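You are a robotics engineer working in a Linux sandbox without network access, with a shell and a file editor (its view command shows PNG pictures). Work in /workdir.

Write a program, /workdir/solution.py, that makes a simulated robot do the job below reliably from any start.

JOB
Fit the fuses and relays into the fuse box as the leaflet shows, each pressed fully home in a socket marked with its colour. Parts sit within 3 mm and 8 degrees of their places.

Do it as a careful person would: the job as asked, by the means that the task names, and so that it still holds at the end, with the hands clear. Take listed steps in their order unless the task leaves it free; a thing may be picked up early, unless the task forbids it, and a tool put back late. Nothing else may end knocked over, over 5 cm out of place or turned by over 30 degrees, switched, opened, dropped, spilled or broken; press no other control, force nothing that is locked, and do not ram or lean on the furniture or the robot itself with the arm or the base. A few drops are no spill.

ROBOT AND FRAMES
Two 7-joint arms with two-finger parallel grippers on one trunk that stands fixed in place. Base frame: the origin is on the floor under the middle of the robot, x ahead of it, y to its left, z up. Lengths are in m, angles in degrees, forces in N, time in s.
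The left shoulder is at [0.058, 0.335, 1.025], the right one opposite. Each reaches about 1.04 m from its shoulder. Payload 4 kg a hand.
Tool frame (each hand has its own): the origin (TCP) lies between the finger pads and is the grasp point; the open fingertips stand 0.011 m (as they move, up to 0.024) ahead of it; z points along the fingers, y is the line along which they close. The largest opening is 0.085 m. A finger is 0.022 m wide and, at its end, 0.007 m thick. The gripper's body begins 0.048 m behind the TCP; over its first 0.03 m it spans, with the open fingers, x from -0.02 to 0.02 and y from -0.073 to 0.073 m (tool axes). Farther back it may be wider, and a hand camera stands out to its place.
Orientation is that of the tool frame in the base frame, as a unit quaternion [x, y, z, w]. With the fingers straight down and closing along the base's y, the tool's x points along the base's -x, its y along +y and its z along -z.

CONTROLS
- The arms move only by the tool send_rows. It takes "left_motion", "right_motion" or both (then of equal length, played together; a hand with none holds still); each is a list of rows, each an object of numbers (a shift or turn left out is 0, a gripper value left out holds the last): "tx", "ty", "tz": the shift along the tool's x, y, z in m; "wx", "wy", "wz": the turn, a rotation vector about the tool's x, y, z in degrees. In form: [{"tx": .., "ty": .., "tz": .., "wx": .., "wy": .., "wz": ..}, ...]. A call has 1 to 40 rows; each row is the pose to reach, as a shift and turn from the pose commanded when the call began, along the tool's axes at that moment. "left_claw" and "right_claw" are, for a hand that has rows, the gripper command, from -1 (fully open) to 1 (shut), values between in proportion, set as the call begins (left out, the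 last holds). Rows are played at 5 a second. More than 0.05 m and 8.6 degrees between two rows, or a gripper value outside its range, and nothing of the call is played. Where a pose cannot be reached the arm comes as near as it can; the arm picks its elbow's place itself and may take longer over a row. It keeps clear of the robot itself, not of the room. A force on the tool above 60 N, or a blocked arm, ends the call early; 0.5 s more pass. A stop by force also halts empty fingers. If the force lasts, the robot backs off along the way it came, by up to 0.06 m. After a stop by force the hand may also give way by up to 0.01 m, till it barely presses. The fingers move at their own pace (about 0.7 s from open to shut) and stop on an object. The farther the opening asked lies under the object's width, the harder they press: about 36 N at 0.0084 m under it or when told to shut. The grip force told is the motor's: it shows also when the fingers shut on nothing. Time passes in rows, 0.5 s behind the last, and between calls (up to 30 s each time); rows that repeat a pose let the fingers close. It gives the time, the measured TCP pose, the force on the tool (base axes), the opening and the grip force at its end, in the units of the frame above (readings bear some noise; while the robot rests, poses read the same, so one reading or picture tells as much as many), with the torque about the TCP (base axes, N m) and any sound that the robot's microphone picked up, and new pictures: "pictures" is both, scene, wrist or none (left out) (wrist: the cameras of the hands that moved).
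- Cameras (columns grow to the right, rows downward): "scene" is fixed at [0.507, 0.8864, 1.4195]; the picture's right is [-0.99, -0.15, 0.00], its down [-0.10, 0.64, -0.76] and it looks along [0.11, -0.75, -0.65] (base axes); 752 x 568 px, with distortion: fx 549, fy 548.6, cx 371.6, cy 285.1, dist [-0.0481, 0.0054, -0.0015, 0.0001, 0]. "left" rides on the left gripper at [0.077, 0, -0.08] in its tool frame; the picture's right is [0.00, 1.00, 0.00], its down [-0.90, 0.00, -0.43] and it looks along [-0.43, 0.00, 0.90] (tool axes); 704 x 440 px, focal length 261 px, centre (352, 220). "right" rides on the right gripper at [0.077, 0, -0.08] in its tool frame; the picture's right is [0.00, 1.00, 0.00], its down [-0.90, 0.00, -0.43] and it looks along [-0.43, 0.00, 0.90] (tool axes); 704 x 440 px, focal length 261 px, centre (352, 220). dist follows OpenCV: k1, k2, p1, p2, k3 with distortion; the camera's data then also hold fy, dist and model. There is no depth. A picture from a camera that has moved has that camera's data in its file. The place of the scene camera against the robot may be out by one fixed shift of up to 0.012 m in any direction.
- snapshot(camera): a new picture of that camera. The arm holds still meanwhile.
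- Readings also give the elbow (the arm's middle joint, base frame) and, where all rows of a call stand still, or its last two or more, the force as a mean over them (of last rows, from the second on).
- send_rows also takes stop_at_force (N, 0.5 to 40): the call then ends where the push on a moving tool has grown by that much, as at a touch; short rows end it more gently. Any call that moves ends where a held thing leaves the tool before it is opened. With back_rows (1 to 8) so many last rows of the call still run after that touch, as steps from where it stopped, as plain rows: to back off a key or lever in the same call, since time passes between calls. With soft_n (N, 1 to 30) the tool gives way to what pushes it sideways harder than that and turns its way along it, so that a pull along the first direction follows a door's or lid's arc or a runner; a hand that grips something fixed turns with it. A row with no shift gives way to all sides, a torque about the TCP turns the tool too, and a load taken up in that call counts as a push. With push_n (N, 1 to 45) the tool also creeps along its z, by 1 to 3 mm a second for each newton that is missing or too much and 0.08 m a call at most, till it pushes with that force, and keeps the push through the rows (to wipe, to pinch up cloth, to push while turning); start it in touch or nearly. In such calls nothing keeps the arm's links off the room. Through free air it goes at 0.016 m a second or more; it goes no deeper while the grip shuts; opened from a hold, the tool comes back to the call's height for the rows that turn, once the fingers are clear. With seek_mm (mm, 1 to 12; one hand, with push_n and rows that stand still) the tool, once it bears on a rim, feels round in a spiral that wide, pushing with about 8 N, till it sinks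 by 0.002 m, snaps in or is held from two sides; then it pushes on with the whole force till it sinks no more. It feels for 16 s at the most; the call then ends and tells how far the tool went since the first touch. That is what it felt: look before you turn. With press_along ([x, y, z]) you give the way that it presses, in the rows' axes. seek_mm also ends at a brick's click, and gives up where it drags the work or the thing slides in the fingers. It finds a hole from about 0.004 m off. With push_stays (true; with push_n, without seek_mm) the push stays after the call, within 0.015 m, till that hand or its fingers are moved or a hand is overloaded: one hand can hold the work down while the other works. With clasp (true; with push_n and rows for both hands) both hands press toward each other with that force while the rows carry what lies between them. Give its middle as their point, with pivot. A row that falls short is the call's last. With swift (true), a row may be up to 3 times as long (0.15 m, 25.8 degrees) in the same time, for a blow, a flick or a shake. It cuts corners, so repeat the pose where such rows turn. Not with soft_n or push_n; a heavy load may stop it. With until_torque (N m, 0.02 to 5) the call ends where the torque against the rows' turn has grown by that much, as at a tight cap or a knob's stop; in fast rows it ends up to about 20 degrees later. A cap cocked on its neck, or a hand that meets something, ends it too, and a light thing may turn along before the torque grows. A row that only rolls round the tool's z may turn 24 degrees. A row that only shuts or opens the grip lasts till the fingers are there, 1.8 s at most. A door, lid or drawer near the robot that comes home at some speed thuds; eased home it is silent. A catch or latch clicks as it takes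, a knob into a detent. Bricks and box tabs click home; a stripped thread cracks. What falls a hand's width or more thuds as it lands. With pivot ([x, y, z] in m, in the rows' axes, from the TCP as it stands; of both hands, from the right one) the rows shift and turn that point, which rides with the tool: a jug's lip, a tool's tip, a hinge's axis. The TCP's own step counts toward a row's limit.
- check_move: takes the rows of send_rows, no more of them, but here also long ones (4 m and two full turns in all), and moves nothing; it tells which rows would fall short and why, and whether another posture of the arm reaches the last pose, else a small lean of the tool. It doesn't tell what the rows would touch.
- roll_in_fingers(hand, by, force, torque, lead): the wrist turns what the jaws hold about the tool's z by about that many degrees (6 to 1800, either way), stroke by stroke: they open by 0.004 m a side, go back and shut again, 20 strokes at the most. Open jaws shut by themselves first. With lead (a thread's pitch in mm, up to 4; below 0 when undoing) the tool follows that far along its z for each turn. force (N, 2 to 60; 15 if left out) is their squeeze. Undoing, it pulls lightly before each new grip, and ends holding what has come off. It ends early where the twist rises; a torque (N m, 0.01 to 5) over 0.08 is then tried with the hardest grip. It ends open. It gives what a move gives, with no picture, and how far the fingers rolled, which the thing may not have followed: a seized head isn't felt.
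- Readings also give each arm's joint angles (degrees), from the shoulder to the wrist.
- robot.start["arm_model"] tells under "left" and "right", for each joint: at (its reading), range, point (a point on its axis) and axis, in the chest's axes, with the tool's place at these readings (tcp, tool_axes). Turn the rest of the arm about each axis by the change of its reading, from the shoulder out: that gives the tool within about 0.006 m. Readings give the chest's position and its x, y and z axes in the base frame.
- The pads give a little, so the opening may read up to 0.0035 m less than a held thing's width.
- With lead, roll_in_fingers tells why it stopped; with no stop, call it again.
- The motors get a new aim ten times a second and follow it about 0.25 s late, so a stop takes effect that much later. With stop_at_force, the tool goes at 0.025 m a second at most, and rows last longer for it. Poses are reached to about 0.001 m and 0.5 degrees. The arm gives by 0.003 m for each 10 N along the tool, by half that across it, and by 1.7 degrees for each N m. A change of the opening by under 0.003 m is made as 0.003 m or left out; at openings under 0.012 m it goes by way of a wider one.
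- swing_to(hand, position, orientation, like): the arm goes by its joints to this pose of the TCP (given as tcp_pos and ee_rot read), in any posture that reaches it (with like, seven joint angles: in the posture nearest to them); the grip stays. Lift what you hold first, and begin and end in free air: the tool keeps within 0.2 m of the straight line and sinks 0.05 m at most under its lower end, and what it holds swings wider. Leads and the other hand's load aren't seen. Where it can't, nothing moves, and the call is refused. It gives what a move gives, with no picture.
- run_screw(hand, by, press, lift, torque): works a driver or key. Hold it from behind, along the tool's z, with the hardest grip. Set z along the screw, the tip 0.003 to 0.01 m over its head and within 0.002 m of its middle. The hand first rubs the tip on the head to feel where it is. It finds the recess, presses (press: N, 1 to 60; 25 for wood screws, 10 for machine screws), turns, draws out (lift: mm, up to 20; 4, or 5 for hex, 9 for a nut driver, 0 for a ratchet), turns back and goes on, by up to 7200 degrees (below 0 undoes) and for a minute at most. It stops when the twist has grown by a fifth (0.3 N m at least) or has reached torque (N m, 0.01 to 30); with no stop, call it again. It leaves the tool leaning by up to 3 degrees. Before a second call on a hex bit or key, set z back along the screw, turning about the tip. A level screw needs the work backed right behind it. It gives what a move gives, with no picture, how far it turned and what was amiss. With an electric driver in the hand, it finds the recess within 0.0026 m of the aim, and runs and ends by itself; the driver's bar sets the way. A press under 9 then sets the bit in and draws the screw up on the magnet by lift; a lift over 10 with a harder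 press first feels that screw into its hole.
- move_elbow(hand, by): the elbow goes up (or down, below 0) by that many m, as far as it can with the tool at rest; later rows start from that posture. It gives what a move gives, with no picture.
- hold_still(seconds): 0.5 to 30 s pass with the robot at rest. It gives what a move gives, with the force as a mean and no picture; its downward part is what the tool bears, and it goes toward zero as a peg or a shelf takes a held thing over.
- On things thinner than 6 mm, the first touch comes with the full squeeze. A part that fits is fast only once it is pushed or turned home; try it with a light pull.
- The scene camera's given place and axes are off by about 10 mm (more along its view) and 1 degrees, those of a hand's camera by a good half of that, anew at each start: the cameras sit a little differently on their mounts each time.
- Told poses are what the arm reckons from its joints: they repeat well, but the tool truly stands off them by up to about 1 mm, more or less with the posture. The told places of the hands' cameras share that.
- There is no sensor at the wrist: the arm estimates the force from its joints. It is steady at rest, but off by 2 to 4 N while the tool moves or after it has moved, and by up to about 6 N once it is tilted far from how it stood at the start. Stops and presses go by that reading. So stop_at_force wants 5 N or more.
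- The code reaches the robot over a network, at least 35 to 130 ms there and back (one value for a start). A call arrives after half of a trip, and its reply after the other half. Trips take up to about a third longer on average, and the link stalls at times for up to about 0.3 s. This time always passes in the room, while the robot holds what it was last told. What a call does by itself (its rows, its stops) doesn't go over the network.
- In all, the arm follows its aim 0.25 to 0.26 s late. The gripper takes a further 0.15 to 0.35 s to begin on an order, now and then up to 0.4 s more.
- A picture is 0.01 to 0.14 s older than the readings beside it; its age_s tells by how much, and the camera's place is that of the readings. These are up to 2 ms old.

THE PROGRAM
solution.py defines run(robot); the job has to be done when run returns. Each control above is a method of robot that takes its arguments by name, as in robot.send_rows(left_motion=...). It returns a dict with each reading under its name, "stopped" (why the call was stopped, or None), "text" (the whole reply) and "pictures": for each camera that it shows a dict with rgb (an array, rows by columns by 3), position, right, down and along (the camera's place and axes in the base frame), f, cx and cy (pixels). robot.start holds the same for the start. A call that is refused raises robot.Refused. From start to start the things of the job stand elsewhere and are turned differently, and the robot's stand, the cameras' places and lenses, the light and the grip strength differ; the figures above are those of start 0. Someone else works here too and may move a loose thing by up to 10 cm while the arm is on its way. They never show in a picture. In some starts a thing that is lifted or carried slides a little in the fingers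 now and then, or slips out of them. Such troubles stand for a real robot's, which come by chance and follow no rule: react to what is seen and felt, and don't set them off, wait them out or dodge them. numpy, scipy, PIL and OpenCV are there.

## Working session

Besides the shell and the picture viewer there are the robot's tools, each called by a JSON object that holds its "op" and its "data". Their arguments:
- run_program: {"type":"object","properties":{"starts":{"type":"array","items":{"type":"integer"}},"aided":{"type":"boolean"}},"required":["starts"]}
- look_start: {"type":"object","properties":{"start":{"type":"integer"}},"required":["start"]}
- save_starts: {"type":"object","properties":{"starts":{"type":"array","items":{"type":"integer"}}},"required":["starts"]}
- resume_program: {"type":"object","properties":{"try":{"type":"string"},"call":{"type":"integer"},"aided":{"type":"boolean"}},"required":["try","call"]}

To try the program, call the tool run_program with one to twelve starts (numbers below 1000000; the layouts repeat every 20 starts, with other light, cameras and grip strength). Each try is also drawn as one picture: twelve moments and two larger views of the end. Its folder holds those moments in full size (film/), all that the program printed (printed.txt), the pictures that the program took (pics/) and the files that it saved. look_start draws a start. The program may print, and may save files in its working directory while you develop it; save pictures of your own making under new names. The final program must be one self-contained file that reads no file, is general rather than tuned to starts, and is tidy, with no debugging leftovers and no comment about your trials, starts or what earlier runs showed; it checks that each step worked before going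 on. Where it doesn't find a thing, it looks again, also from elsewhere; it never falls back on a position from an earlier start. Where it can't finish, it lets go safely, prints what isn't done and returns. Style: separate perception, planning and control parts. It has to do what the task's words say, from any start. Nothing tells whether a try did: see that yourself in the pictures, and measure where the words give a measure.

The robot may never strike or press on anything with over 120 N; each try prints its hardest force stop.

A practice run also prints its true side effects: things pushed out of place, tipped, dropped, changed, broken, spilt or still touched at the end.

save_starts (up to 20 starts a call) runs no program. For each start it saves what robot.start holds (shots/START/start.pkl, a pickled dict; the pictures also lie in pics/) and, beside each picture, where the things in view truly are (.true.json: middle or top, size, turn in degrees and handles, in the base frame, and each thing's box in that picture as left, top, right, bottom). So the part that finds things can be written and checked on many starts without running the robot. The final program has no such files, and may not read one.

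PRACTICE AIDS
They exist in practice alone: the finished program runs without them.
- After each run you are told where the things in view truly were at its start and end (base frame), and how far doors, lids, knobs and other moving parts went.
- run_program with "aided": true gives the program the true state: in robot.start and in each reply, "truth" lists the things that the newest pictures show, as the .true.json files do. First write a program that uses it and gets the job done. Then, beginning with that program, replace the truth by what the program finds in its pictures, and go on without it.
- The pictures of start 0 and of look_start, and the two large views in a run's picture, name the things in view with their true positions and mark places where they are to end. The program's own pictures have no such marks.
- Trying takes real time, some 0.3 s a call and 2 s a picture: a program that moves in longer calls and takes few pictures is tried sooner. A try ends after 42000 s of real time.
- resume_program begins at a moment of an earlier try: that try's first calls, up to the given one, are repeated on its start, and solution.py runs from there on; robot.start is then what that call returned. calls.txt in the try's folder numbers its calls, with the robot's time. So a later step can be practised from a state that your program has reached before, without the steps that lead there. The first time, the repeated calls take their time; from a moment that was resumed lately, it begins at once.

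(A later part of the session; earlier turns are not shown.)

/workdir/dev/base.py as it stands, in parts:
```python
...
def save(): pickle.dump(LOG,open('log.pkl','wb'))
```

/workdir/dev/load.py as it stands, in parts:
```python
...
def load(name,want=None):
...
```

{"op": "run_program", "data": {"starts": [710,711,712,713,714,715,716,717,718,719], "aided": false}}

```text
start 710: the program ran to its end; ended at 1330 s after 989 calls; force stops 0; side effects: none; picture: runs/037_start710/film.png
truly, at the start (base frame, m): ten amp fuse middle [0.817, 0.091, 0.748], turned 10.0 degrees; fifteen amp fuse middle [0.75, 0.404, 0.748], turned -179.0 degrees; five amp fuse middle [0.547, 0.167, 0.748], turned -141.0 degrees; twenty amp fuse middle [0.771, 0.473, 0.748], turned -146.0 degrees; thirty amp fuse middle [0.762, 0.235, 0.748], turned -126.0 degrees; fifteen amp fuse middle [0.563, 0.414, 0.748], turned -175.0 degrees; ten amp fuse middle [0.588, 0.258, 0.748], turned 8.0 degrees; thirty amp fuse middle [0.739, 0.476, 0.748], turned -97.0 degrees; five amp fuse middle [0.771, 0.293, 0.748], turned -115.0 degrees; twenty amp fuse middle [0.575, 0.362, 0.748], turned 48.0 degrees; large forty amp fuse middle [0.562, -0.144, 0.749], turned 124.0 degrees; large sixty amp fuse middle [0.556, -0.018, 0.749], turned -61.0 degrees; large fifty amp fuse middle [0.556, -0.184, 0.749], turned -12.0 degrees; large forty amp fuse middle [0.779, -0.228, 0.749], turned -177.0 degrees; horn relay middle [0.69, -0.296, 0.766], turned -110.0 degrees; fan relay middle [0.641, -0.143, 0.759], turned -105.0 degrees
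truly, at the end (base frame, m): ten amp fuse middle [0.684, 0.144, 0.794], turned 90.0 degrees; fifteen amp fuse middle [0.638, 0.144, 0.794], turned 90.0 degrees; five amp fuse middle [0.684, 0.092, 0.794], turned 90.0 degrees; twenty amp fuse middle [0.639, 0.092, 0.794], turned 90.0 degrees; thirty amp fuse middle [0.684, 0.118, 0.794], turned 90.0 degrees; fifteen amp fuse middle [0.684, 0.17, 0.794], turned 90.0 degrees; ten amp fuse middle [0.638, 0.17, 0.794], turned 90.0 degrees; thirty amp fuse middle [0.639, 0.066, 0.795], turned 90.0 degrees; five amp fuse middle [0.638, 0.118, 0.794], turned 90.0 degrees; twenty amp fuse middle [0.684, 0.066, 0.794], turned 90.0 degrees; large forty amp fuse middle [0.64, 0.014, 0.802], turned -91.0 degrees; large sixty amp fuse middle [0.64, -0.016, 0.801], turned -90.0 degrees; large fifty amp fuse middle [0.69, 0.014, 0.802], turned -91.0 degrees; large forty amp fuse middle [0.69, -0.016, 0.802], turned -90.0 degrees; horn relay middle [0.742, 0.16, 0.805], turned -180.0 degrees; fan relay middle [0.742, 0.1, 0.804], turned 180.0 degrees

start 711: the program ran to its end; ended at 1425 s after 1032 calls; force stops 0; side effects: none; picture: runs/037_start711/film.png
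truly, at the start (base frame, m): ten amp fuse middle [0.609, 0.182, 0.748], turned 5.0 degrees; fifteen amp fuse middle [0.623, 0.415, 0.748], turned 148.0 degrees; five amp fuse middle [0.821, 0.458, 0.748], turned 33.0 degrees; twenty amp fuse middle [0.656, 0.519, 0.748], turned -73.0 degrees; thirty amp fuse middle [0.709, 0.583, 0.743], turned 133.0 degrees; fifteen amp fuse middle [0.607, 0.271, 0.748], turned 126.0 degrees; ten amp fuse middle [0.569, 0.212, 0.743], turned 69.0 degrees; thirty amp fuse middle [0.744, 0.303, 0.748], turned 152.0 degrees; five amp fuse middle [0.758, 0.555, 0.743], turned 98.0 degrees; twenty amp fuse middle [0.691, 0.363, 0.748], turned -52.0 degrees; large forty amp fuse middle [0.691, -0.055, 0.749], turned 97.0 degrees; large sixty amp fuse middle [0.815, -0.18, 0.749], turned 174.0 degrees; large fifty amp fuse middle [0.701, -0.254, 0.749], turned 154.0 degrees; large forty amp fuse middle [0.618, -0.039, 0.749], turned 174.0 degrees; horn relay middle [0.565, -0.014, 0.754], turned -107.0 degrees; fan relay middle [0.6, -0.169, 0.759], turned 108.0 degrees
truly, at the end (base frame, m): ten amp fuse middle [0.734, 0.194, 0.794], turned 91.0 degrees; fifteen amp fuse middle [0.735, 0.22, 0.794], turned 90.0 degrees; five amp fuse middle [0.735, 0.142, 0.794], turned 90.0 degrees; twenty amp fuse middle [0.734, 0.116, 0.794], turned 90.0 degrees; thirty amp fuse middle [0.689, 0.116, 0.794], turned 90.0 degrees; fifteen amp fuse middle [0.688, 0.194, 0.794], turned 90.0 degrees; ten amp fuse middle [0.688, 0.22, 0.794], turned 90.0 degrees; thirty amp fuse middle [0.734, 0.168, 0.794], turned 91.0 degrees; five amp fuse middle [0.689, 0.168, 0.794], turned 90.0 degrees; twenty amp fuse middle [0.688, 0.142, 0.794], turned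 90.0 degrees; large forty amp fuse middle [0.74, 0.034, 0.801], turned -90.0 degrees; large sixty amp fuse middle [0.691, 0.034, 0.802], turned -90.0 degrees; large fifty amp fuse middle [0.74, 0.064, 0.801], turned -91.0 degrees; large forty amp fuse middle [0.69, 0.064, 0.801], turned -90.0 degrees; horn relay middle [0.792, 0.21, 0.804], turned 180.0 degrees; fan relay middle [0.792, 0.15, 0.804], turned 180.0 degrees
trying again: the right arm did not get where it was sent (stopped in row 13 (right hand): the held thing left the tool; the commanded pose is now the measured one)

start 712: the program ran to its end; ended at 1280 s after 964 calls; force stops 0; side effects: none; picture: runs/037_start712/film.png
truly, at the start (base frame, m): ten amp fuse middle [0.589, 0.298, 0.748], turned -16.0 degrees; fifteen amp fuse middle [0.637, 0.427, 0.748], turned 36.0 degrees; five amp fuse middle [0.822, 0.235, 0.748], turned -130.0 degrees; twenty amp fuse middle [0.727, 0.295, 0.748], turned 89.0 degrees; thirty amp fuse middle [0.649, 0.589, 0.743], turned -54.0 degrees; fifteen amp fuse middle [0.519, 0.088, 0.743], turned -178.0 degrees; ten amp fuse middle [0.748, 0.453, 0.748], turned -23.0 degrees; thirty amp fuse middle [0.695, 0.446, 0.748], turned -95.0 degrees; five amp fuse middle [0.718, 0.523, 0.748], turned 86.0 degrees; twenty amp fuse middle [0.552, 0.173, 0.748], turned 27.0 degrees; large forty amp fuse middle [0.757, -0.237, 0.749], turned -134.0 degrees; large sixty amp fuse middle [0.568, -0.057, 0.749], turned 129.0 degrees; large fifty amp fuse middle [0.555, -0.162, 0.749], turned -157.0 degrees; large forty amp fuse middle [0.536, 0.049, 0.762], turned 1.0 degrees; horn relay middle [0.654, -0.06, 0.759], turned -53.0 degrees; fan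 relay middle [0.668, -0.278, 0.759], turned 65.0 degrees
truly, at the end (base frame, m): ten amp fuse middle [0.684, 0.194, 0.794], turned 90.0 degrees; fifteen amp fuse middle [0.684, 0.22, 0.794], turned 89.0 degrees; five amp fuse middle [0.638, 0.168, 0.794], turned 90.0 degrees; twenty amp fuse middle [0.638, 0.142, 0.794], turned 89.0 degrees; thirty amp fuse middle [0.684, 0.168, 0.794], turned 90.0 degrees; fifteen amp fuse middle [0.638, 0.194, 0.794], turned 90.0 degrees; ten amp fuse middle [0.638, 0.22, 0.794], turned 90.0 degrees; thirty amp fuse middle [0.638, 0.116, 0.794], turned 90.0 degrees; five amp fuse middle [0.684, 0.142, 0.794], turned 90.0 degrees; twenty amp fuse middle [0.684, 0.116, 0.794], turned 90.0 degrees; large forty amp fuse middle [0.69, 0.034, 0.802], turned -90.0 degrees; large sixty amp fuse middle [0.64, 0.034, 0.802], turned -90.0 degrees; large fifty amp fuse middle [0.69, 0.064, 0.801], turned 90.0 degrees; large forty amp fuse middle [0.64, 0.064, 0.802], turned 91.0 degrees; horn relay middle [0.742, 0.21, 0.804], turned -179.0 degrees; fan relay middle [0.742, 0.15, 0.804], turned -180.0 degrees

start 713: the program ran to its end; ended at 1327 s after 1024 calls; force stops 0; side effects: none; picture: runs/037_start713/film.png
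truly, at the start (base frame, m): ten amp fuse middle [0.629, 0.058, 0.748], turned -169.0 degrees; fifteen amp fuse middle [0.702, 0.088, 0.748], turned 179.0 degrees; five amp fuse middle [0.56, 0.209, 0.748], turned -158.0 degrees; twenty amp fuse middle [0.582, 0.123, 0.748], turned 16.0 degrees; thirty amp fuse middle [0.638, 0.237, 0.748], turned -31.0 degrees; fifteen amp fuse middle [0.813, 0.028, 0.748], turned 103.0 degrees; ten amp fuse middle [0.735, 0.276, 0.748], turned 80.0 degrees; thirty amp fuse middle [0.504, 0.112, 0.743], turned 75.0 degrees; five amp fuse middle [0.821, 0.163, 0.748], turned 36.0 degrees; twenty amp fuse middle [0.755, 0.244, 0.748], turned 99.0 degrees; large forty amp fuse middle [0.761, -0.428, 0.749], turned -124.0 degrees; large sixty amp fuse middle [0.726, -0.435, 0.749], turned -99.0 degrees; large fifty amp fuse middle [0.641, -0.426, 0.749], turned -138.0 degrees; large forty amp fuse middle [0.781, -0.606, 0.744], turned -96.0 degrees; horn relay middle [0.76, -0.334, 0.759], turned 75.0 degrees; fan relay middle [0.561, -0.454, 0.759], turned 42.0 degrees
truly, at the end (base frame, m): ten amp fuse middle [0.638, -0.03, 0.794], turned 90.0 degrees; fifteen amp fuse middle [0.638, -0.056, 0.794], turned 90.0 degrees; five amp fuse middle [0.638, -0.082, 0.794], turned 90.0 degrees; twenty amp fuse middle [0.684, -0.134, 0.794], turned -90.0 degrees; thirty amp fuse middle [0.638, -0.134, 0.794], turned 90.0 degrees; fifteen amp fuse middle [0.684, -0.03, 0.794], turned 90.0 degrees; ten amp fuse middle [0.684, -0.056, 0.794], turned 90.0 degrees; thirty amp fuse middle [0.684, -0.082, 0.794], turned 91.0 degrees; five amp fuse middle [0.684, -0.108, 0.794], turned 89.0 degrees; twenty amp fuse middle [0.638, -0.108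, 0.794], turned 90.0 degrees; large forty amp fuse middle [0.64, -0.186, 0.802], turned -90.0 degrees; large sixty amp fuse middle [0.64, -0.216, 0.802], turned -89.0 degrees; large fifty amp fuse middle [0.69, -0.186, 0.802], turned -90.0 degrees; large forty amp fuse middle [0.69, -0.216, 0.802], turned -89.0 degrees; horn relay middle [0.742, -0.04, 0.804], turned -179.0 degrees; fan relay middle [0.742, -0.1, 0.804], turned 180.0 degrees

start 714: the program ran to its end; ended at 1376 s after 1026 calls; force stops 0; side effects: none; picture: runs/037_start714/film.png
truly, at the start (base frame, m): ten amp fuse middle [0.76, 0.133, 0.748], turned 2.0 degrees; fifteen amp fuse middle [0.688, 0.159, 0.748], turned 155.0 degrees; five amp fuse middle [0.563, 0.057, 0.748], turned 32.0 degrees; twenty amp fuse middle [0.766, 0.198, 0.748], turned -163.0 degrees; thirty amp fuse middle [0.513, 0.014, 0.743], turned 68.0 degrees; fifteen amp fuse middle [0.779, 0.326, 0.748], turned 24.0 degrees; ten amp fuse middle [0.739, 0.422, 0.743], turned 19.0 degrees; thirty amp fuse middle [0.707, 0.213, 0.748], turned 4.0 degrees; five amp fuse middle [0.549, 0.374, 0.748], turned -21.0 degrees; twenty amp fuse middle [0.592, 0.374, 0.748], turned -174.0 degrees; large forty amp fuse middle [0.759, -0.308, 0.749], turned 162.0 degrees; large sixty amp fuse middle [0.68, -0.432, 0.749], turned 176.0 degrees; large fifty amp fuse middle [0.748, -0.205, 0.749], turned -139.0 degrees; large forty amp fuse middle [0.549, -0.051, 0.749], turned 86.0 degrees; horn relay middle [0.562, -0.261, 0.759], turned 91.0 degrees; fan relay middle [0.645, -0.303, 0.759], turned 107.0 degrees
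truly, at the end (base frame, m): ten amp fuse middle [0.638, 0.07, 0.794], turned 91.0 degrees; fifteen amp fuse middle [0.638, 0.044, 0.794], turned 90.0 degrees; five amp fuse middle [0.684, -0.008, 0.794], turned 90.0 degrees; twenty amp fuse middle [0.684, -0.034, 0.794], turned -90.0 degrees; thirty amp fuse middle [0.638, -0.034, 0.794], turned -90.0 degrees; fifteen amp fuse middle [0.684, 0.07, 0.794], turned 91.0 degrees; ten amp fuse middle [0.685, 0.044, 0.794], turned 90.0 degrees; thirty amp fuse middle [0.684, 0.018, 0.794], turned 90.0 degrees; five amp fuse middle [0.638, 0.018, 0.794], turned 90.0 degrees; twenty amp fuse middle [0.638, -0.008, 0.794], turned 90.0 degrees; large forty amp fuse middle [0.64, -0.086, 0.802], turned -91.0 degrees; large sixty amp fuse middle [0.64, -0.116, 0.801], turned -90.0 degrees; large fifty amp fuse middle [0.69, -0.086, 0.801], turned -90.0 degrees; large forty amp fuse middle [0.69, -0.116, 0.801], turned -91.0 degrees; horn relay middle [0.742, 0.06, 0.804], turned -180.0 degrees; fan relay middle [0.742, 0.0, 0.804], turned 180.0 degrees

start 715: the program ran to its end; ended at 1360 s after 969 calls; force stops 0; side effects: none; picture: runs/037_start715/film.png
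truly, at the start (base frame, m): ten amp fuse middle [0.58, 0.552, 0.743], turned 101.0 degrees; fifteen amp fuse middle [0.773, 0.457, 0.748], turned -48.0 degrees; five amp fuse middle [0.569, 0.346, 0.748], turned -19.0 degrees; twenty amp fuse middle [0.571, 0.485, 0.748], turned -170.0 degrees; thirty amp fuse middle [0.576, 0.287, 0.748], turned -80.0 degrees; fifteen amp fuse middle [0.545, 0.513, 0.748], turned 173.0 degrees; ten amp fuse middle [0.629, 0.328, 0.748], turned -98.0 degrees; thirty amp fuse middle [0.703, 0.488, 0.748], turned -160.0 degrees; five amp fuse middle [0.55, 0.47, 0.748], turned -176.0 degrees; twenty amp fuse middle [0.787, 0.428, 0.748], turned -55.0 degrees; large forty amp fuse middle [0.641, -0.274, 0.749], turned 107.0 degrees; large sixty amp fuse middle [0.556, -0.155, 0.749], turned -125.0 degrees; large fifty amp fuse middle [0.79, -0.118, 0.749], turned -67.0 degrees; large forty amp fuse middle [0.511, -0.048, 0.744], turned -174.0 degrees; horn relay middle [0.736, -0.082, 0.759], turned 38.0 degrees; fan relay middle [0.74, -0.172, 0.759], turned 76.0 degrees
truly, at the end (base frame, m): ten amp fuse middle [0.684, 0.194, 0.794], turned 91.0 degrees; fifteen amp fuse middle [0.684, 0.22, 0.794], turned 90.0 degrees; five amp fuse middle [0.685, 0.142, 0.794], turned 90.0 degrees; twenty amp fuse middle [0.639, 0.142, 0.794], turned 90.0 degrees; thirty amp fuse middle [0.684, 0.168, 0.794], turned 91.0 degrees; fifteen amp fuse middle [0.638, 0.194, 0.794], turned 90.0 degrees; ten amp fuse middle [0.638, 0.22, 0.794], turned 90.0 degrees; thirty amp fuse middle [0.638, 0.116, 0.794], turned 90.0 degrees; five amp fuse middle [0.638, 0.168, 0.795], turned 90.0 degrees; twenty amp fuse middle [0.685, 0.116, 0.794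], turned 90.0 degrees; large forty amp fuse middle [0.64, 0.064, 0.801], turned -90.0 degrees; large sixty amp fuse middle [0.64, 0.034, 0.801], turned -90.0 degrees; large fifty amp fuse middle [0.69, 0.064, 0.802], turned -90.0 degrees; large forty amp fuse middle [0.69, 0.034, 0.802], turned -90.0 degrees; horn relay middle [0.742, 0.21, 0.804], turned -179.0 degrees; fan relay middle [0.742, 0.15, 0.804], turned -180.0 degrees
trying again: the red fuse slipped out of the fingers

start 716: the program ran to its end; ended at 1384 s after 1035 calls; force stops 0; side effects: none; picture: runs/037_start716/film.png
truly, at the start (base frame, m): ten amp fuse middle [0.758, 0.404, 0.748], turned 98.0 degrees; fifteen amp fuse middle [0.693, 0.436, 0.748], turned -135.0 degrees; five amp fuse middle [0.641, 0.329, 0.748], turned -40.0 degrees; twenty amp fuse middle [0.627, 0.28, 0.748], turned -44.0 degrees; thirty amp fuse middle [0.762, 0.237, 0.748], turned -30.0 degrees; fifteen amp fuse middle [0.788, 0.421, 0.748], turned -23.0 degrees; ten amp fuse middle [0.625, 0.429, 0.748], turned -64.0 degrees; thirty amp fuse middle [0.766, 0.275, 0.748], turned -150.0 degrees; five amp fuse middle [0.556, 0.349, 0.748], turned 17.0 degrees; twenty amp fuse middle [0.55, 0.27, 0.748], turned 163.0 degrees; large forty amp fuse middle [0.783, -0.109, 0.749], turned -171.0 degrees; large sixty amp fuse middle [0.548, -0.318, 0.749], turned -88.0 degrees; large fifty amp fuse middle [0.802, -0.374, 0.744], turned 93.0 degrees; large forty amp fuse middle [0.774, -0.177, 0.749], turned -9.0 degrees; horn relay middle [0.545, 0.063, 0.761], turned 7.0 degrees; fan relay middle [0.581, -0.157, 0.759], turned 67.0 degrees
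truly, at the end (base frame, m): ten amp fuse middle [0.639, 0.17, 0.794], turned 90.0 degrees; fifteen amp fuse middle [0.638, 0.144, 0.794], turned 90.0 degrees; five amp fuse middle [0.685, 0.092, 0.794], turned 90.0 degrees; twenty amp fuse middle [0.639, 0.092, 0.794], turned 90.0 degrees; thirty amp fuse middle [0.684, 0.118, 0.794], turned 90.0 degrees; fifteen amp fuse middle [0.685, 0.17, 0.794], turned 91.0 degrees; ten amp fuse middle [0.685, 0.144, 0.794], turned 90.0 degrees; thirty amp fuse middle [0.638, 0.066, 0.794], turned 91.0 degrees; five amp fuse middle [0.639, 0.118, 0.794], turned 90.0 degrees; twenty amp fuse middle [0.684, 0.066, 0.794], turned 90.0 degrees; large forty amp fuse middle [0.691, -0.016, 0.801], turned -90.0 degrees; large sixty amp fuse middle [0.641, -0.016, 0.802], turned -90.0 degrees; large fifty amp fuse middle [0.69, 0.014, 0.802], turned -90.0 degrees; large forty amp fuse middle [0.64, 0.014, 0.801], turned -91.0 degrees; horn relay middle [0.742, 0.16, 0.804], turned -180.0 degrees; fan relay middle [0.742, 0.1, 0.804], turned -180.0 degrees

start 717: the program ran to its end; ended at 1536 s after 1103 calls; force stops 0; side effects: none; picture: runs/037_start717/film.png
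truly, at the start (base frame, m): ten amp fuse middle [0.808, 0.036, 0.748], turned -27.0 degrees; fifteen amp fuse middle [0.569, 0.049, 0.748], turned -175.0 degrees; five amp fuse middle [0.694, 0.258, 0.748], turned -107.0 degrees; twenty amp fuse middle [0.55, 0.38, 0.748], turned -150.0 degrees; thirty amp fuse middle [0.628, 0.342, 0.748], turned -38.0 degrees; fifteen amp fuse middle [0.564, 0.336, 0.748], turned -55.0 degrees; ten amp fuse middle [0.695, 0.354, 0.748], turned 66.0 degrees; thirty amp fuse middle [0.579, 0.284, 0.748], turned -134.0 degrees; five amp fuse middle [0.563, 0.238, 0.748], turned 125.0 degrees; twenty amp fuse middle [0.767, 0.374, 0.748], turned -57.0 degrees; large forty amp fuse middle [0.55, -0.162, 0.749], turned -94.0 degrees; large sixty amp fuse middle [0.574, -0.301, 0.749], turned 108.0 degrees; large fifty amp fuse middle [0.636, -0.377, 0.744], turned 92.0 degrees; large forty amp fuse middle [0.584, -0.12, 0.749], turned 94.0 degrees; horn relay middle [0.557, -0.039, 0.759], turned -56.0 degrees; fan relay middle [0.537, -0.383, 0.754], turned -8.0 degrees
truly, at the end (base frame, m): ten amp fuse middle [0.684, 0.144, 0.794], turned 90.0 degrees; fifteen amp fuse middle [0.638, 0.144, 0.794], turned 90.0 degrees; five amp fuse middle [0.638, 0.118, 0.794], turned 90.0 degrees; twenty amp fuse middle [0.638, 0.092, 0.794], turned 91.0 degrees; thirty amp fuse middle [0.638, 0.066, 0.794], turned 90.0 degrees; fifteen amp fuse middle [0.684, 0.17, 0.794], turned 90.0 degrees; ten amp fuse middle [0.638, 0.17, 0.794], turned 90.0 degrees; thirty amp fuse middle [0.684, 0.118, 0.794], turned 89.0 degrees; five amp fuse middle [0.684, 0.092, 0.794], turned 90.0 degrees; twenty amp fuse middle [0.685, 0.066, 0.794],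 turned 90.0 degrees; large forty amp fuse middle [0.69, -0.016, 0.802], turned -90.0 degrees; large sixty amp fuse middle [0.64, -0.016, 0.801], turned -90.0 degrees; large fifty amp fuse middle [0.69, 0.014, 0.801], turned -90.0 degrees; large forty amp fuse middle [0.64, 0.014, 0.802], turned -91.0 degrees; horn relay middle [0.742, 0.16, 0.804], turned -180.0 degrees; fan relay middle [0.742, 0.1, 0.804], turned -180.0 degrees
trying again: the yellow relay slipped out of the fingers
trying again: the yellow relay slipped out of the fingers
trying again: the blue large fuse is not where it was seen

start 718: the program ran to its end; ended at 1293 s after 982 calls; force stops 0; side effects: none; picture: runs/037_start718/film.png
truly, at the start (base frame, m): ten amp fuse middle [0.577, 0.198, 0.748], turned 90.0 degrees; fifteen amp fuse middle [0.636, 0.389, 0.748], turned -78.0 degrees; five amp fuse middle [0.596, 0.397, 0.748], turned -33.0 degrees; twenty amp fuse middle [0.657, 0.421, 0.748], turned 26.0 degrees; thirty amp fuse middle [0.775, 0.332, 0.748], turned -132.0 degrees; fifteen amp fuse middle [0.645, 0.251, 0.748], turned 6.0 degrees; ten amp fuse middle [0.643, 0.217, 0.748], turned -148.0 degrees; thirty amp fuse middle [0.622, 0.217, 0.748], turned -89.0 degrees; five amp fuse middle [0.629, 0.467, 0.743], turned 13.0 degrees; twenty amp fuse middle [0.824, 0.326, 0.748], turned -63.0 degrees; large forty amp fuse middle [0.741, -0.262, 0.749], turned -139.0 degrees; large sixty amp fuse middle [0.688, -0.16, 0.762], turned -5.0 degrees; large fifty amp fuse middle [0.511, -0.317, 0.744], turned -172.0 degrees; large forty amp fuse middle [0.769, -0.225, 0.749], turned -98.0 degrees; horn relay middle [0.556, -0.06, 0.759], turned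 -73.0 degrees; fan relay middle [0.547, -0.125, 0.761], turned -13.0 degrees
truly, at the end (base frame, m): ten amp fuse middle [0.684, 0.094, 0.794], turned 90.0 degrees; fifteen amp fuse middle [0.684, 0.12, 0.794], turned 89.0 degrees; five amp fuse middle [0.685, 0.042, 0.794], turned 90.0 degrees; twenty amp fuse middle [0.639, 0.042, 0.794], turned 88.0 degrees; thirty amp fuse middle [0.684, 0.068, 0.794], turned 90.0 degrees; fifteen amp fuse middle [0.638, 0.094, 0.794], turned 91.0 degrees; ten amp fuse middle [0.639, 0.12, 0.794], turned 90.0 degrees; thirty amp fuse middle [0.638, 0.016, 0.794], turned 90.0 degrees; five amp fuse middle [0.638, 0.068, 0.794], turned 90.0 degrees; large forty amp fuse middle [0.64, -0.036, 0.802], turned -90.0 degrees; large sixty amp fuse middle [0.64, -0.066, 0.802], turned 90.0 degrees; horn relay middle [0.742, 0.11, 0.804], turned 180.0 degrees; fan relay middle [0.742, 0.05, 0.804], turned 180.0 degrees; fog relay middle [0.742, -0.01, 0.804], turned 180.0 degrees; pump relay middle [0.742, -0.07, 0.804], turned -180.0 degrees
trying again: the right arm did not get where it was sent (stopped in row 16 (right hand): the held thing left the tool; the commanded pose is now the measured one)

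start 719: the program ran to its end; ended at 1350 s after 1045 calls; force stops 0; side effects: none; picture: runs/037_start719/film.png
truly, at the start (base frame, m): ten amp fuse middle [0.553, 0.018, 0.748], turned -99.0 degrees; fifteen amp fuse middle [0.759, 0.13, 0.748], turned 113.0 degrees; five amp fuse middle [0.82, 0.21, 0.748], turned 166.0 degrees; twenty amp fuse middle [0.759, 0.283, 0.748], turned -169.0 degrees; thirty amp fuse middle [0.707, 0.264, 0.748], turned 177.0 degrees; fifteen amp fuse middle [0.786, 0.17, 0.748], turned -19.0 degrees; ten amp fuse middle [0.655, 0.373, 0.748], turned -18.0 degrees; thirty amp fuse middle [0.64, 0.269, 0.748], turned 15.0 degrees; five amp fuse middle [0.632, 0.336, 0.748], turned 42.0 degrees; twenty amp fuse middle [0.557, 0.168, 0.748], turned 141.0 degrees; large forty amp fuse middle [0.568, -0.21, 0.749], turned -38.0 degrees; large sixty amp fuse middle [0.754, -0.306, 0.749], turned -40.0 degrees; large fifty amp fuse middle [0.508, -0.226, 0.744], turned -122.0 degrees; large forty amp fuse middle [0.557, -0.338, 0.749], turned 145.0 degrees; horn relay middle [0.701, -0.455, 0.764], turned 175.0 degrees; fan relay middle [0.78, -0.231, 0.759], turned -60.0 degrees
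truly, at the end (base frame, m): ten amp fuse middle [0.639, 0.07, 0.794], turned 90.0 degrees; fifteen amp fuse middle [0.639, 0.044, 0.794], turned 90.0 degrees; five amp fuse middle [0.639, 0.018, 0.794], turned 90.0 degrees; twenty amp fuse middle [0.638, -0.008, 0.794], turned 90.0 degrees; thirty amp fuse middle [0.638, -0.034, 0.794], turned -90.0 degrees; fifteen amp fuse middle [0.685, 0.07, 0.794], turned 90.0 degrees; ten amp fuse middle [0.685, 0.044, 0.794], turned 90.0 degrees; thirty amp fuse middle [0.684, 0.018, 0.794], turned 90.0 degrees; five amp fuse middle [0.685, -0.008, 0.794], turned 90.0 degrees; twenty amp fuse middle [0.685, -0.034, 0.794], turned -90.0 degrees; large forty amp fuse middle [0.641, -0.086, 0.801], turned -90.0 degrees; large sixty amp fuse middle [0.641, -0.116, 0.802], turned -90.0 degrees; large fifty amp fuse middle [0.69, -0.086, 0.802], turned -90.0 degrees; large forty amp fuse middle [0.691, -0.116, 0.802], turned -90.0 degrees; horn relay middle [0.742, 0.06, 0.804], turned -90.0 degrees; fan relay middle [0.742, 0.0, 0.804], turned -180.0 degrees
trying again: the blue fuse could not be taken as planned
trying again: the red fuse could not be taken as planned
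```

```bash
cd /workdir && cmp solution.py dev/final_037.py && echo same; for s in 710 711 712 713 714 715 716 717 718 719; do echo "== $s"; cat runs/037_start$s/printed.txt; done; ls runs/037_start718 runs/037_start718/film; ls runs/037_start718/pics | tail -8
```

```text
same
== 710
== 711
trying again: the right arm did not get where it was sent (stopped in row 13 (right hand): the held thing left the tool; the commanded pose is now the measured one)
== 712
== 713
== 714
== 715
trying again: the red fuse slipped out of the fingers
== 716
== 717
trying again: the yellow relay slipped out of the fingers
trying again: the yellow relay slipped out of the fingers
trying again: the blue large fuse is not where it was seen
== 718
trying again: the right arm did not get where it was sent (stopped in row 16 (right hand): the held thing left the tool; the commanded pose is now the measured one)
== 719
trying again: the blue fuse could not be taken as planned
trying again: the red fuse could not be taken as planned
runs/037_start718:
calls.txt
film
film.png
pics
printed.txt
solution.py

runs/037_start718/film:
00_0s.png
01_38s.png
02_75s.png
03_139s.png
04_209s.png
05_294s.png
06_455s.png
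07_625s.png
08_820s.png
09_965s.png
10_1128s.png
11_1293s.png
978_left.json
978_left.png
979_right.json
979_right.png
983_left.json
983_left.png
986_left.json
986_left.png
```

View /workdir/runs/037_start718/film.png

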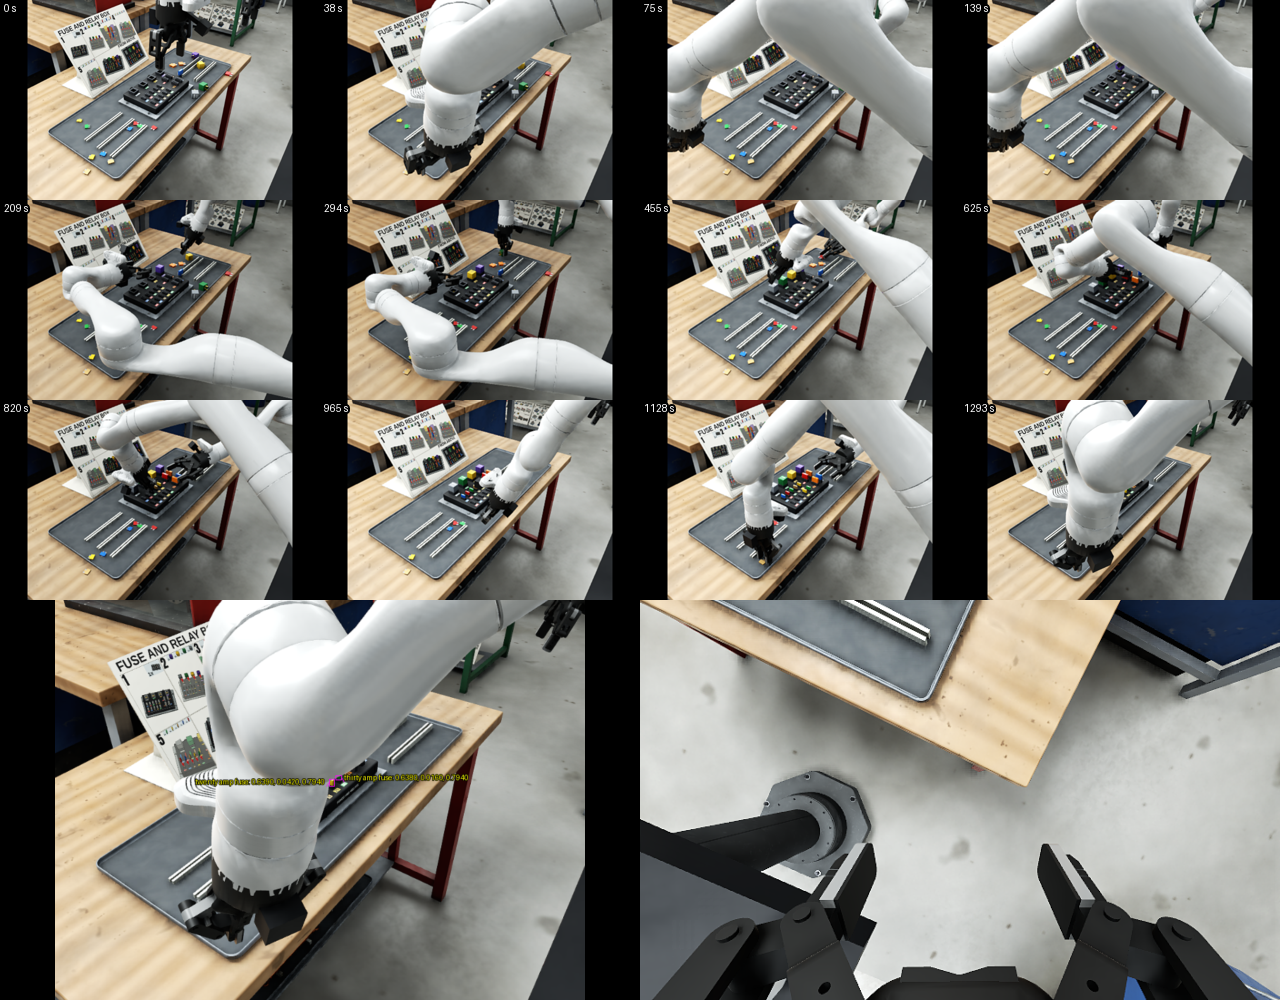

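```bash
cd /workdir && export OMP_NUM_THREADS=1 OPENBLAS_NUM_THREADS=1 && for s in 710 711 712 713 714 715 716 717 718 719; do echo -n "$s: "; ls runs/037_start$s/pics/*.png | sed 's#.*/##' | sort -n | tail -5 | tr '\n' ' '; echo; done; cat runs/037_start718/pics/986_left.json; echo; tail -14 runs/037_start718/calls.txt | cut -c1-200; cat dev/fin.py | head -40
```

```text
710: 1015_left.png 1029_left.png 1030_right.png 1042_left.png 1043_right.png 
711: 1060_left.png 1076_left.png 1077_right.png 1086_left.png 1087_right.png 
712: 988_left.png 1005_left.png 1006_right.png 1017_left.png 1018_right.png 
713: 1048_left.png 1063_left.png 1064_right.png 1076_left.png 1077_right.png 
714: 1052_left.png 1068_left.png 1069_right.png 1080_left.png 1081_right.png 
715: 994_left.png 1011_left.png 1012_right.png 1022_left.png 1023_right.png 
716: 1062_left.png 1078_left.png 1079_right.png 1090_left.png 1091_right.png 
717: 1133_left.png 1147_left.png 1148_right.png 1158_left.png 1159_right.png 
718: 1007_left.png 1023_left.png 1024_right.png 1034_left.png 1035_right.png 
719: 1069_left.png 1084_left.png 1085_right.png 1098_left.png 1099_right.png 
{"position": [0.5748, 0.1665, 0.8874], "right": [-0.5732, 0.8194, -0.0012], "down": [0.7405, 0.5187, 0.4271], "along": [0.3506, 0.244, -0.9042], "f": 261.1, "cx": 352.0, "cy": 220.0, "age_s": 0.025}
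969 1274.2 s send_rows
970 1275.5 s send_rows
971 1278.3 s send_rows
972 1279.5 s send_rows
973 1280.6 s send_rows
974 1281.6 s send_rows
975 1283.0 s send_rows
976 1284.3 s send_rows
977 1284.4 s snapshot
978 1284.5 s snapshot
979 1284.8 s check_move
980 1289.1 s send_rows
981 1289.3 s check_move
982 1293.3 s send_rows
"""the first survey of each run through the current finder: errors and margins"""
import sys; sys.path.insert(0,'/workdir/dev')
from load import *
for d in sorted(sum((glob.glob('/workdir/runs/'+p) for p in sys.argv[1:]),[])):
    name=d.split('/')[-1]; L=getlog(name)[1]; n1=[l['n'] for l in L if l.get('tag')=='parts'][0]
    job,V=load(name,want={l['n'] for l in L if l.get('tag')=='survey' and l['n']<=n1})
    for v in V: v.block([HOUSING,*job.standing])
    F=find_around_box(V,WORK_AREA,45)+find_on_box(V,job.sockets); P=name_parts(F,job.sockets)
    s=int(name.split('start')[1]); T=truth(s,job.arms[0].chain.base); out=[]
    for t in T:
        m=[p for p in P if np.linalg.norm(p.place-t['c'])<0.008]
        if not m or m[0].kind is not t['kind'] or m[0].colour!=t['colour']: out.append('MISS %s %s %s got %s'%(t['colour'],t['kind'].name,(t['c']*1e3).round(),[str(p) for p in m]))
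    cost=lambda p,c:colour_cost(p.kind,c,p.paint)+50*(0.8-p.quality)
    worst=[]
    for p in P:
        J=[(cost(j,p.colour),j) for j in F if j not in P and j.kind is p.kind]
        if J: c,j=min(J,key=lambda x:x[0]); worst.append((c-cost(p,p.colour),str(p),p.quality,j.quality,(j.place*1e3).round().tolist()))
    worst.sort(); print(name[1:],len(P),'of',len(F),'minq %.2f'%min(p.quality for p in P),*out,'|',*['%s +%.0f (q%.2f vs %.2f at %s)'%(w[1],w[0],w[2],w[3],w[4]) for w in worst[:2]],flush=True)
    pickle.dump(dict(name=name,parts=[(p.kind.name,p.frame,p.quality,p.paint,p.colour) for p in P]),open(f'/workdir/dev/cache/{s%20}.pkl','wb'))
```

```bash
cd /workdir && export OMP_NUM_THREADS=1 OPENBLAS_NUM_THREADS=1 && cat > dev/endsheet.py <<'EOF'
"""crops of the box from the last two hand pictures of each try"""
import glob, json, sys
import numpy as np
from PIL import Image, ImageDraw
Y={710:.17,711:.22,712:.22,713:-.03,714:.07,715:.22,716:.17,717:.17,718:.12,719:.07}
X={s:.638 for s in Y}; X[711]=.688
def crop(p,s):
    c=json.load(open(p[:-4]+'.json')); im=Image.open(p).convert('RGB')
    pts=np.array([[X[s]+dx,Y[s]+dy,z] for dx in(-.03,.135) for dy in(.03,-.225) for z in(.78,.83)])-c['position']
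    d=pts@c['along']; u=c['cx']+c['f']*(pts@c['right'])/d; v=c['cy']+c['f']*(pts@c['down'])/d
    b=[max(0,u.min()),max(0,v.min()),min(704,u.max()),min(440,v.max())]
    im=im.crop([int(x) for x in b]); k=min(640/im.width,400/im.height)
    im=im.resize((int(im.width*k),int(im.height*k)),Image.LANCZOS)
    ImageDraw.Draw(im).text((4,4),f"{s} {p.split('/')[-1]}",fill=(255,255,0)); return im
for name,starts in(('a',[710,711,712,713]),('b',[714,715,716]),('c',[717,718,719])):
    sheet=Image.new('RGB',(1280,400*len(starts)))
    for i,s in enumerate(starts):
        P=sorted(glob.glob(f'runs/037_start{s}/pics/*.png'),key=lambda p:int(p.split('/')[-1].split('_')[0]))[-2:]
        for j,p in enumerate(P): sheet.paste(crop(p,s),(640*j,400*i))
    sheet.save(f'dev/end037_{name}.png')
EOF
python3 dev/endsheet.py && ls dev/end037_*
```

```text
dev/end037_a.png
dev/end037_b.png
dev/end037_c.png
```

View /workdir/dev/end037_c.png

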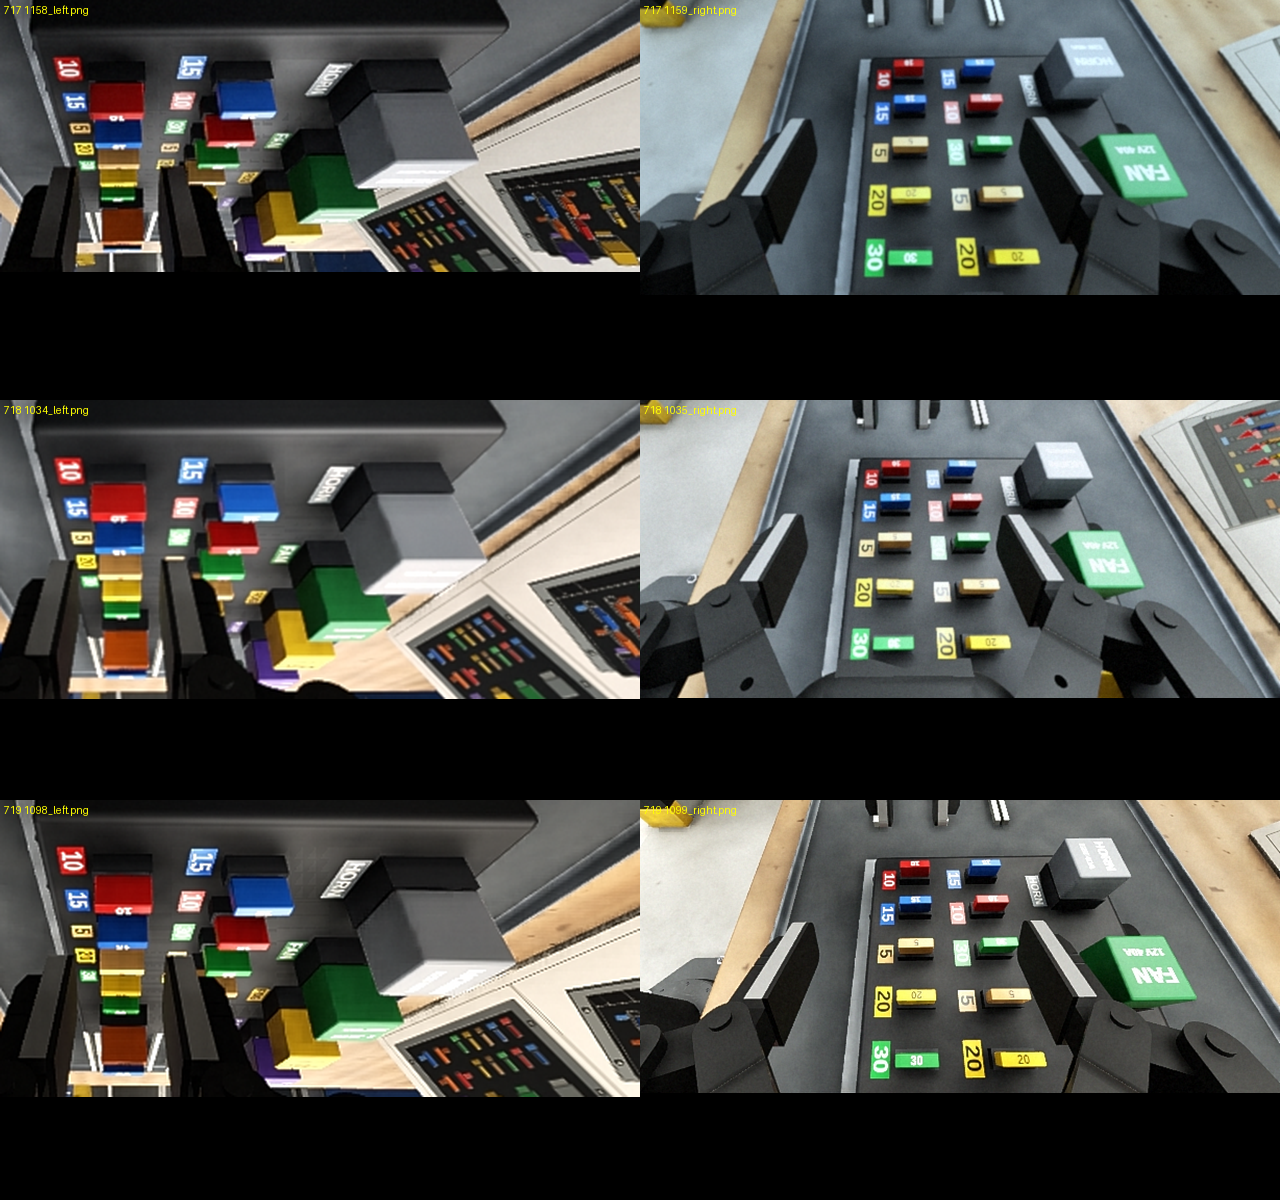

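```bash
cd /workdir; echo ----; grep -n -i -E "quarter|symmetr|RELAY" solution.py | cut -c1-200
```

```text
----
1:"""Fit the fuses and relays into the fuse box, in the leaflet's order.
167:    def symmetries(self):
172:        return min(frame @ self.symmetries, key=lambda twin: gap_between(twin, other)[1])
185:RELAY = Kind("relay", Block.mm((-13.1, 13.1), (-13.9, 13.9), (-13.9, 13.9)),
189:KINDS = (RELAY, LARGE, SMALL)
241:    rows = [(RELAY, colour, (53.8, y), (33.0, y, hx, hy), 2)
781:    pitches = (0, 90, -90) if kind is RELAY else (0, 90, -90, -45)
782:    return [about([0, 1, 0], pitch) for pitch in pitches] + ([] if kind is RELAY else [about([1, 0, 0], 90)])
833:                                           if kind is RELAY else [])
859:          RELAY: {"purple": (-101, 0.51), "yellow": (44, 0.74), "green": (133, 0.53), "grey": (0, 0.0)}}
1503:    return grips.best_at(socket.seat @ socket.kind.symmetries, room, among & grips.for_pushing)
1515:    for frame in part.frame @ part.kind.symmetries:
1576:            grip, picks = grips.best_at(part.frame @ part.kind.symmetries, room, grips.drops < 1)
2398:        """Draws the parts out from behind the box, which the relays would wall in, then fills the sockets in order."""
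```

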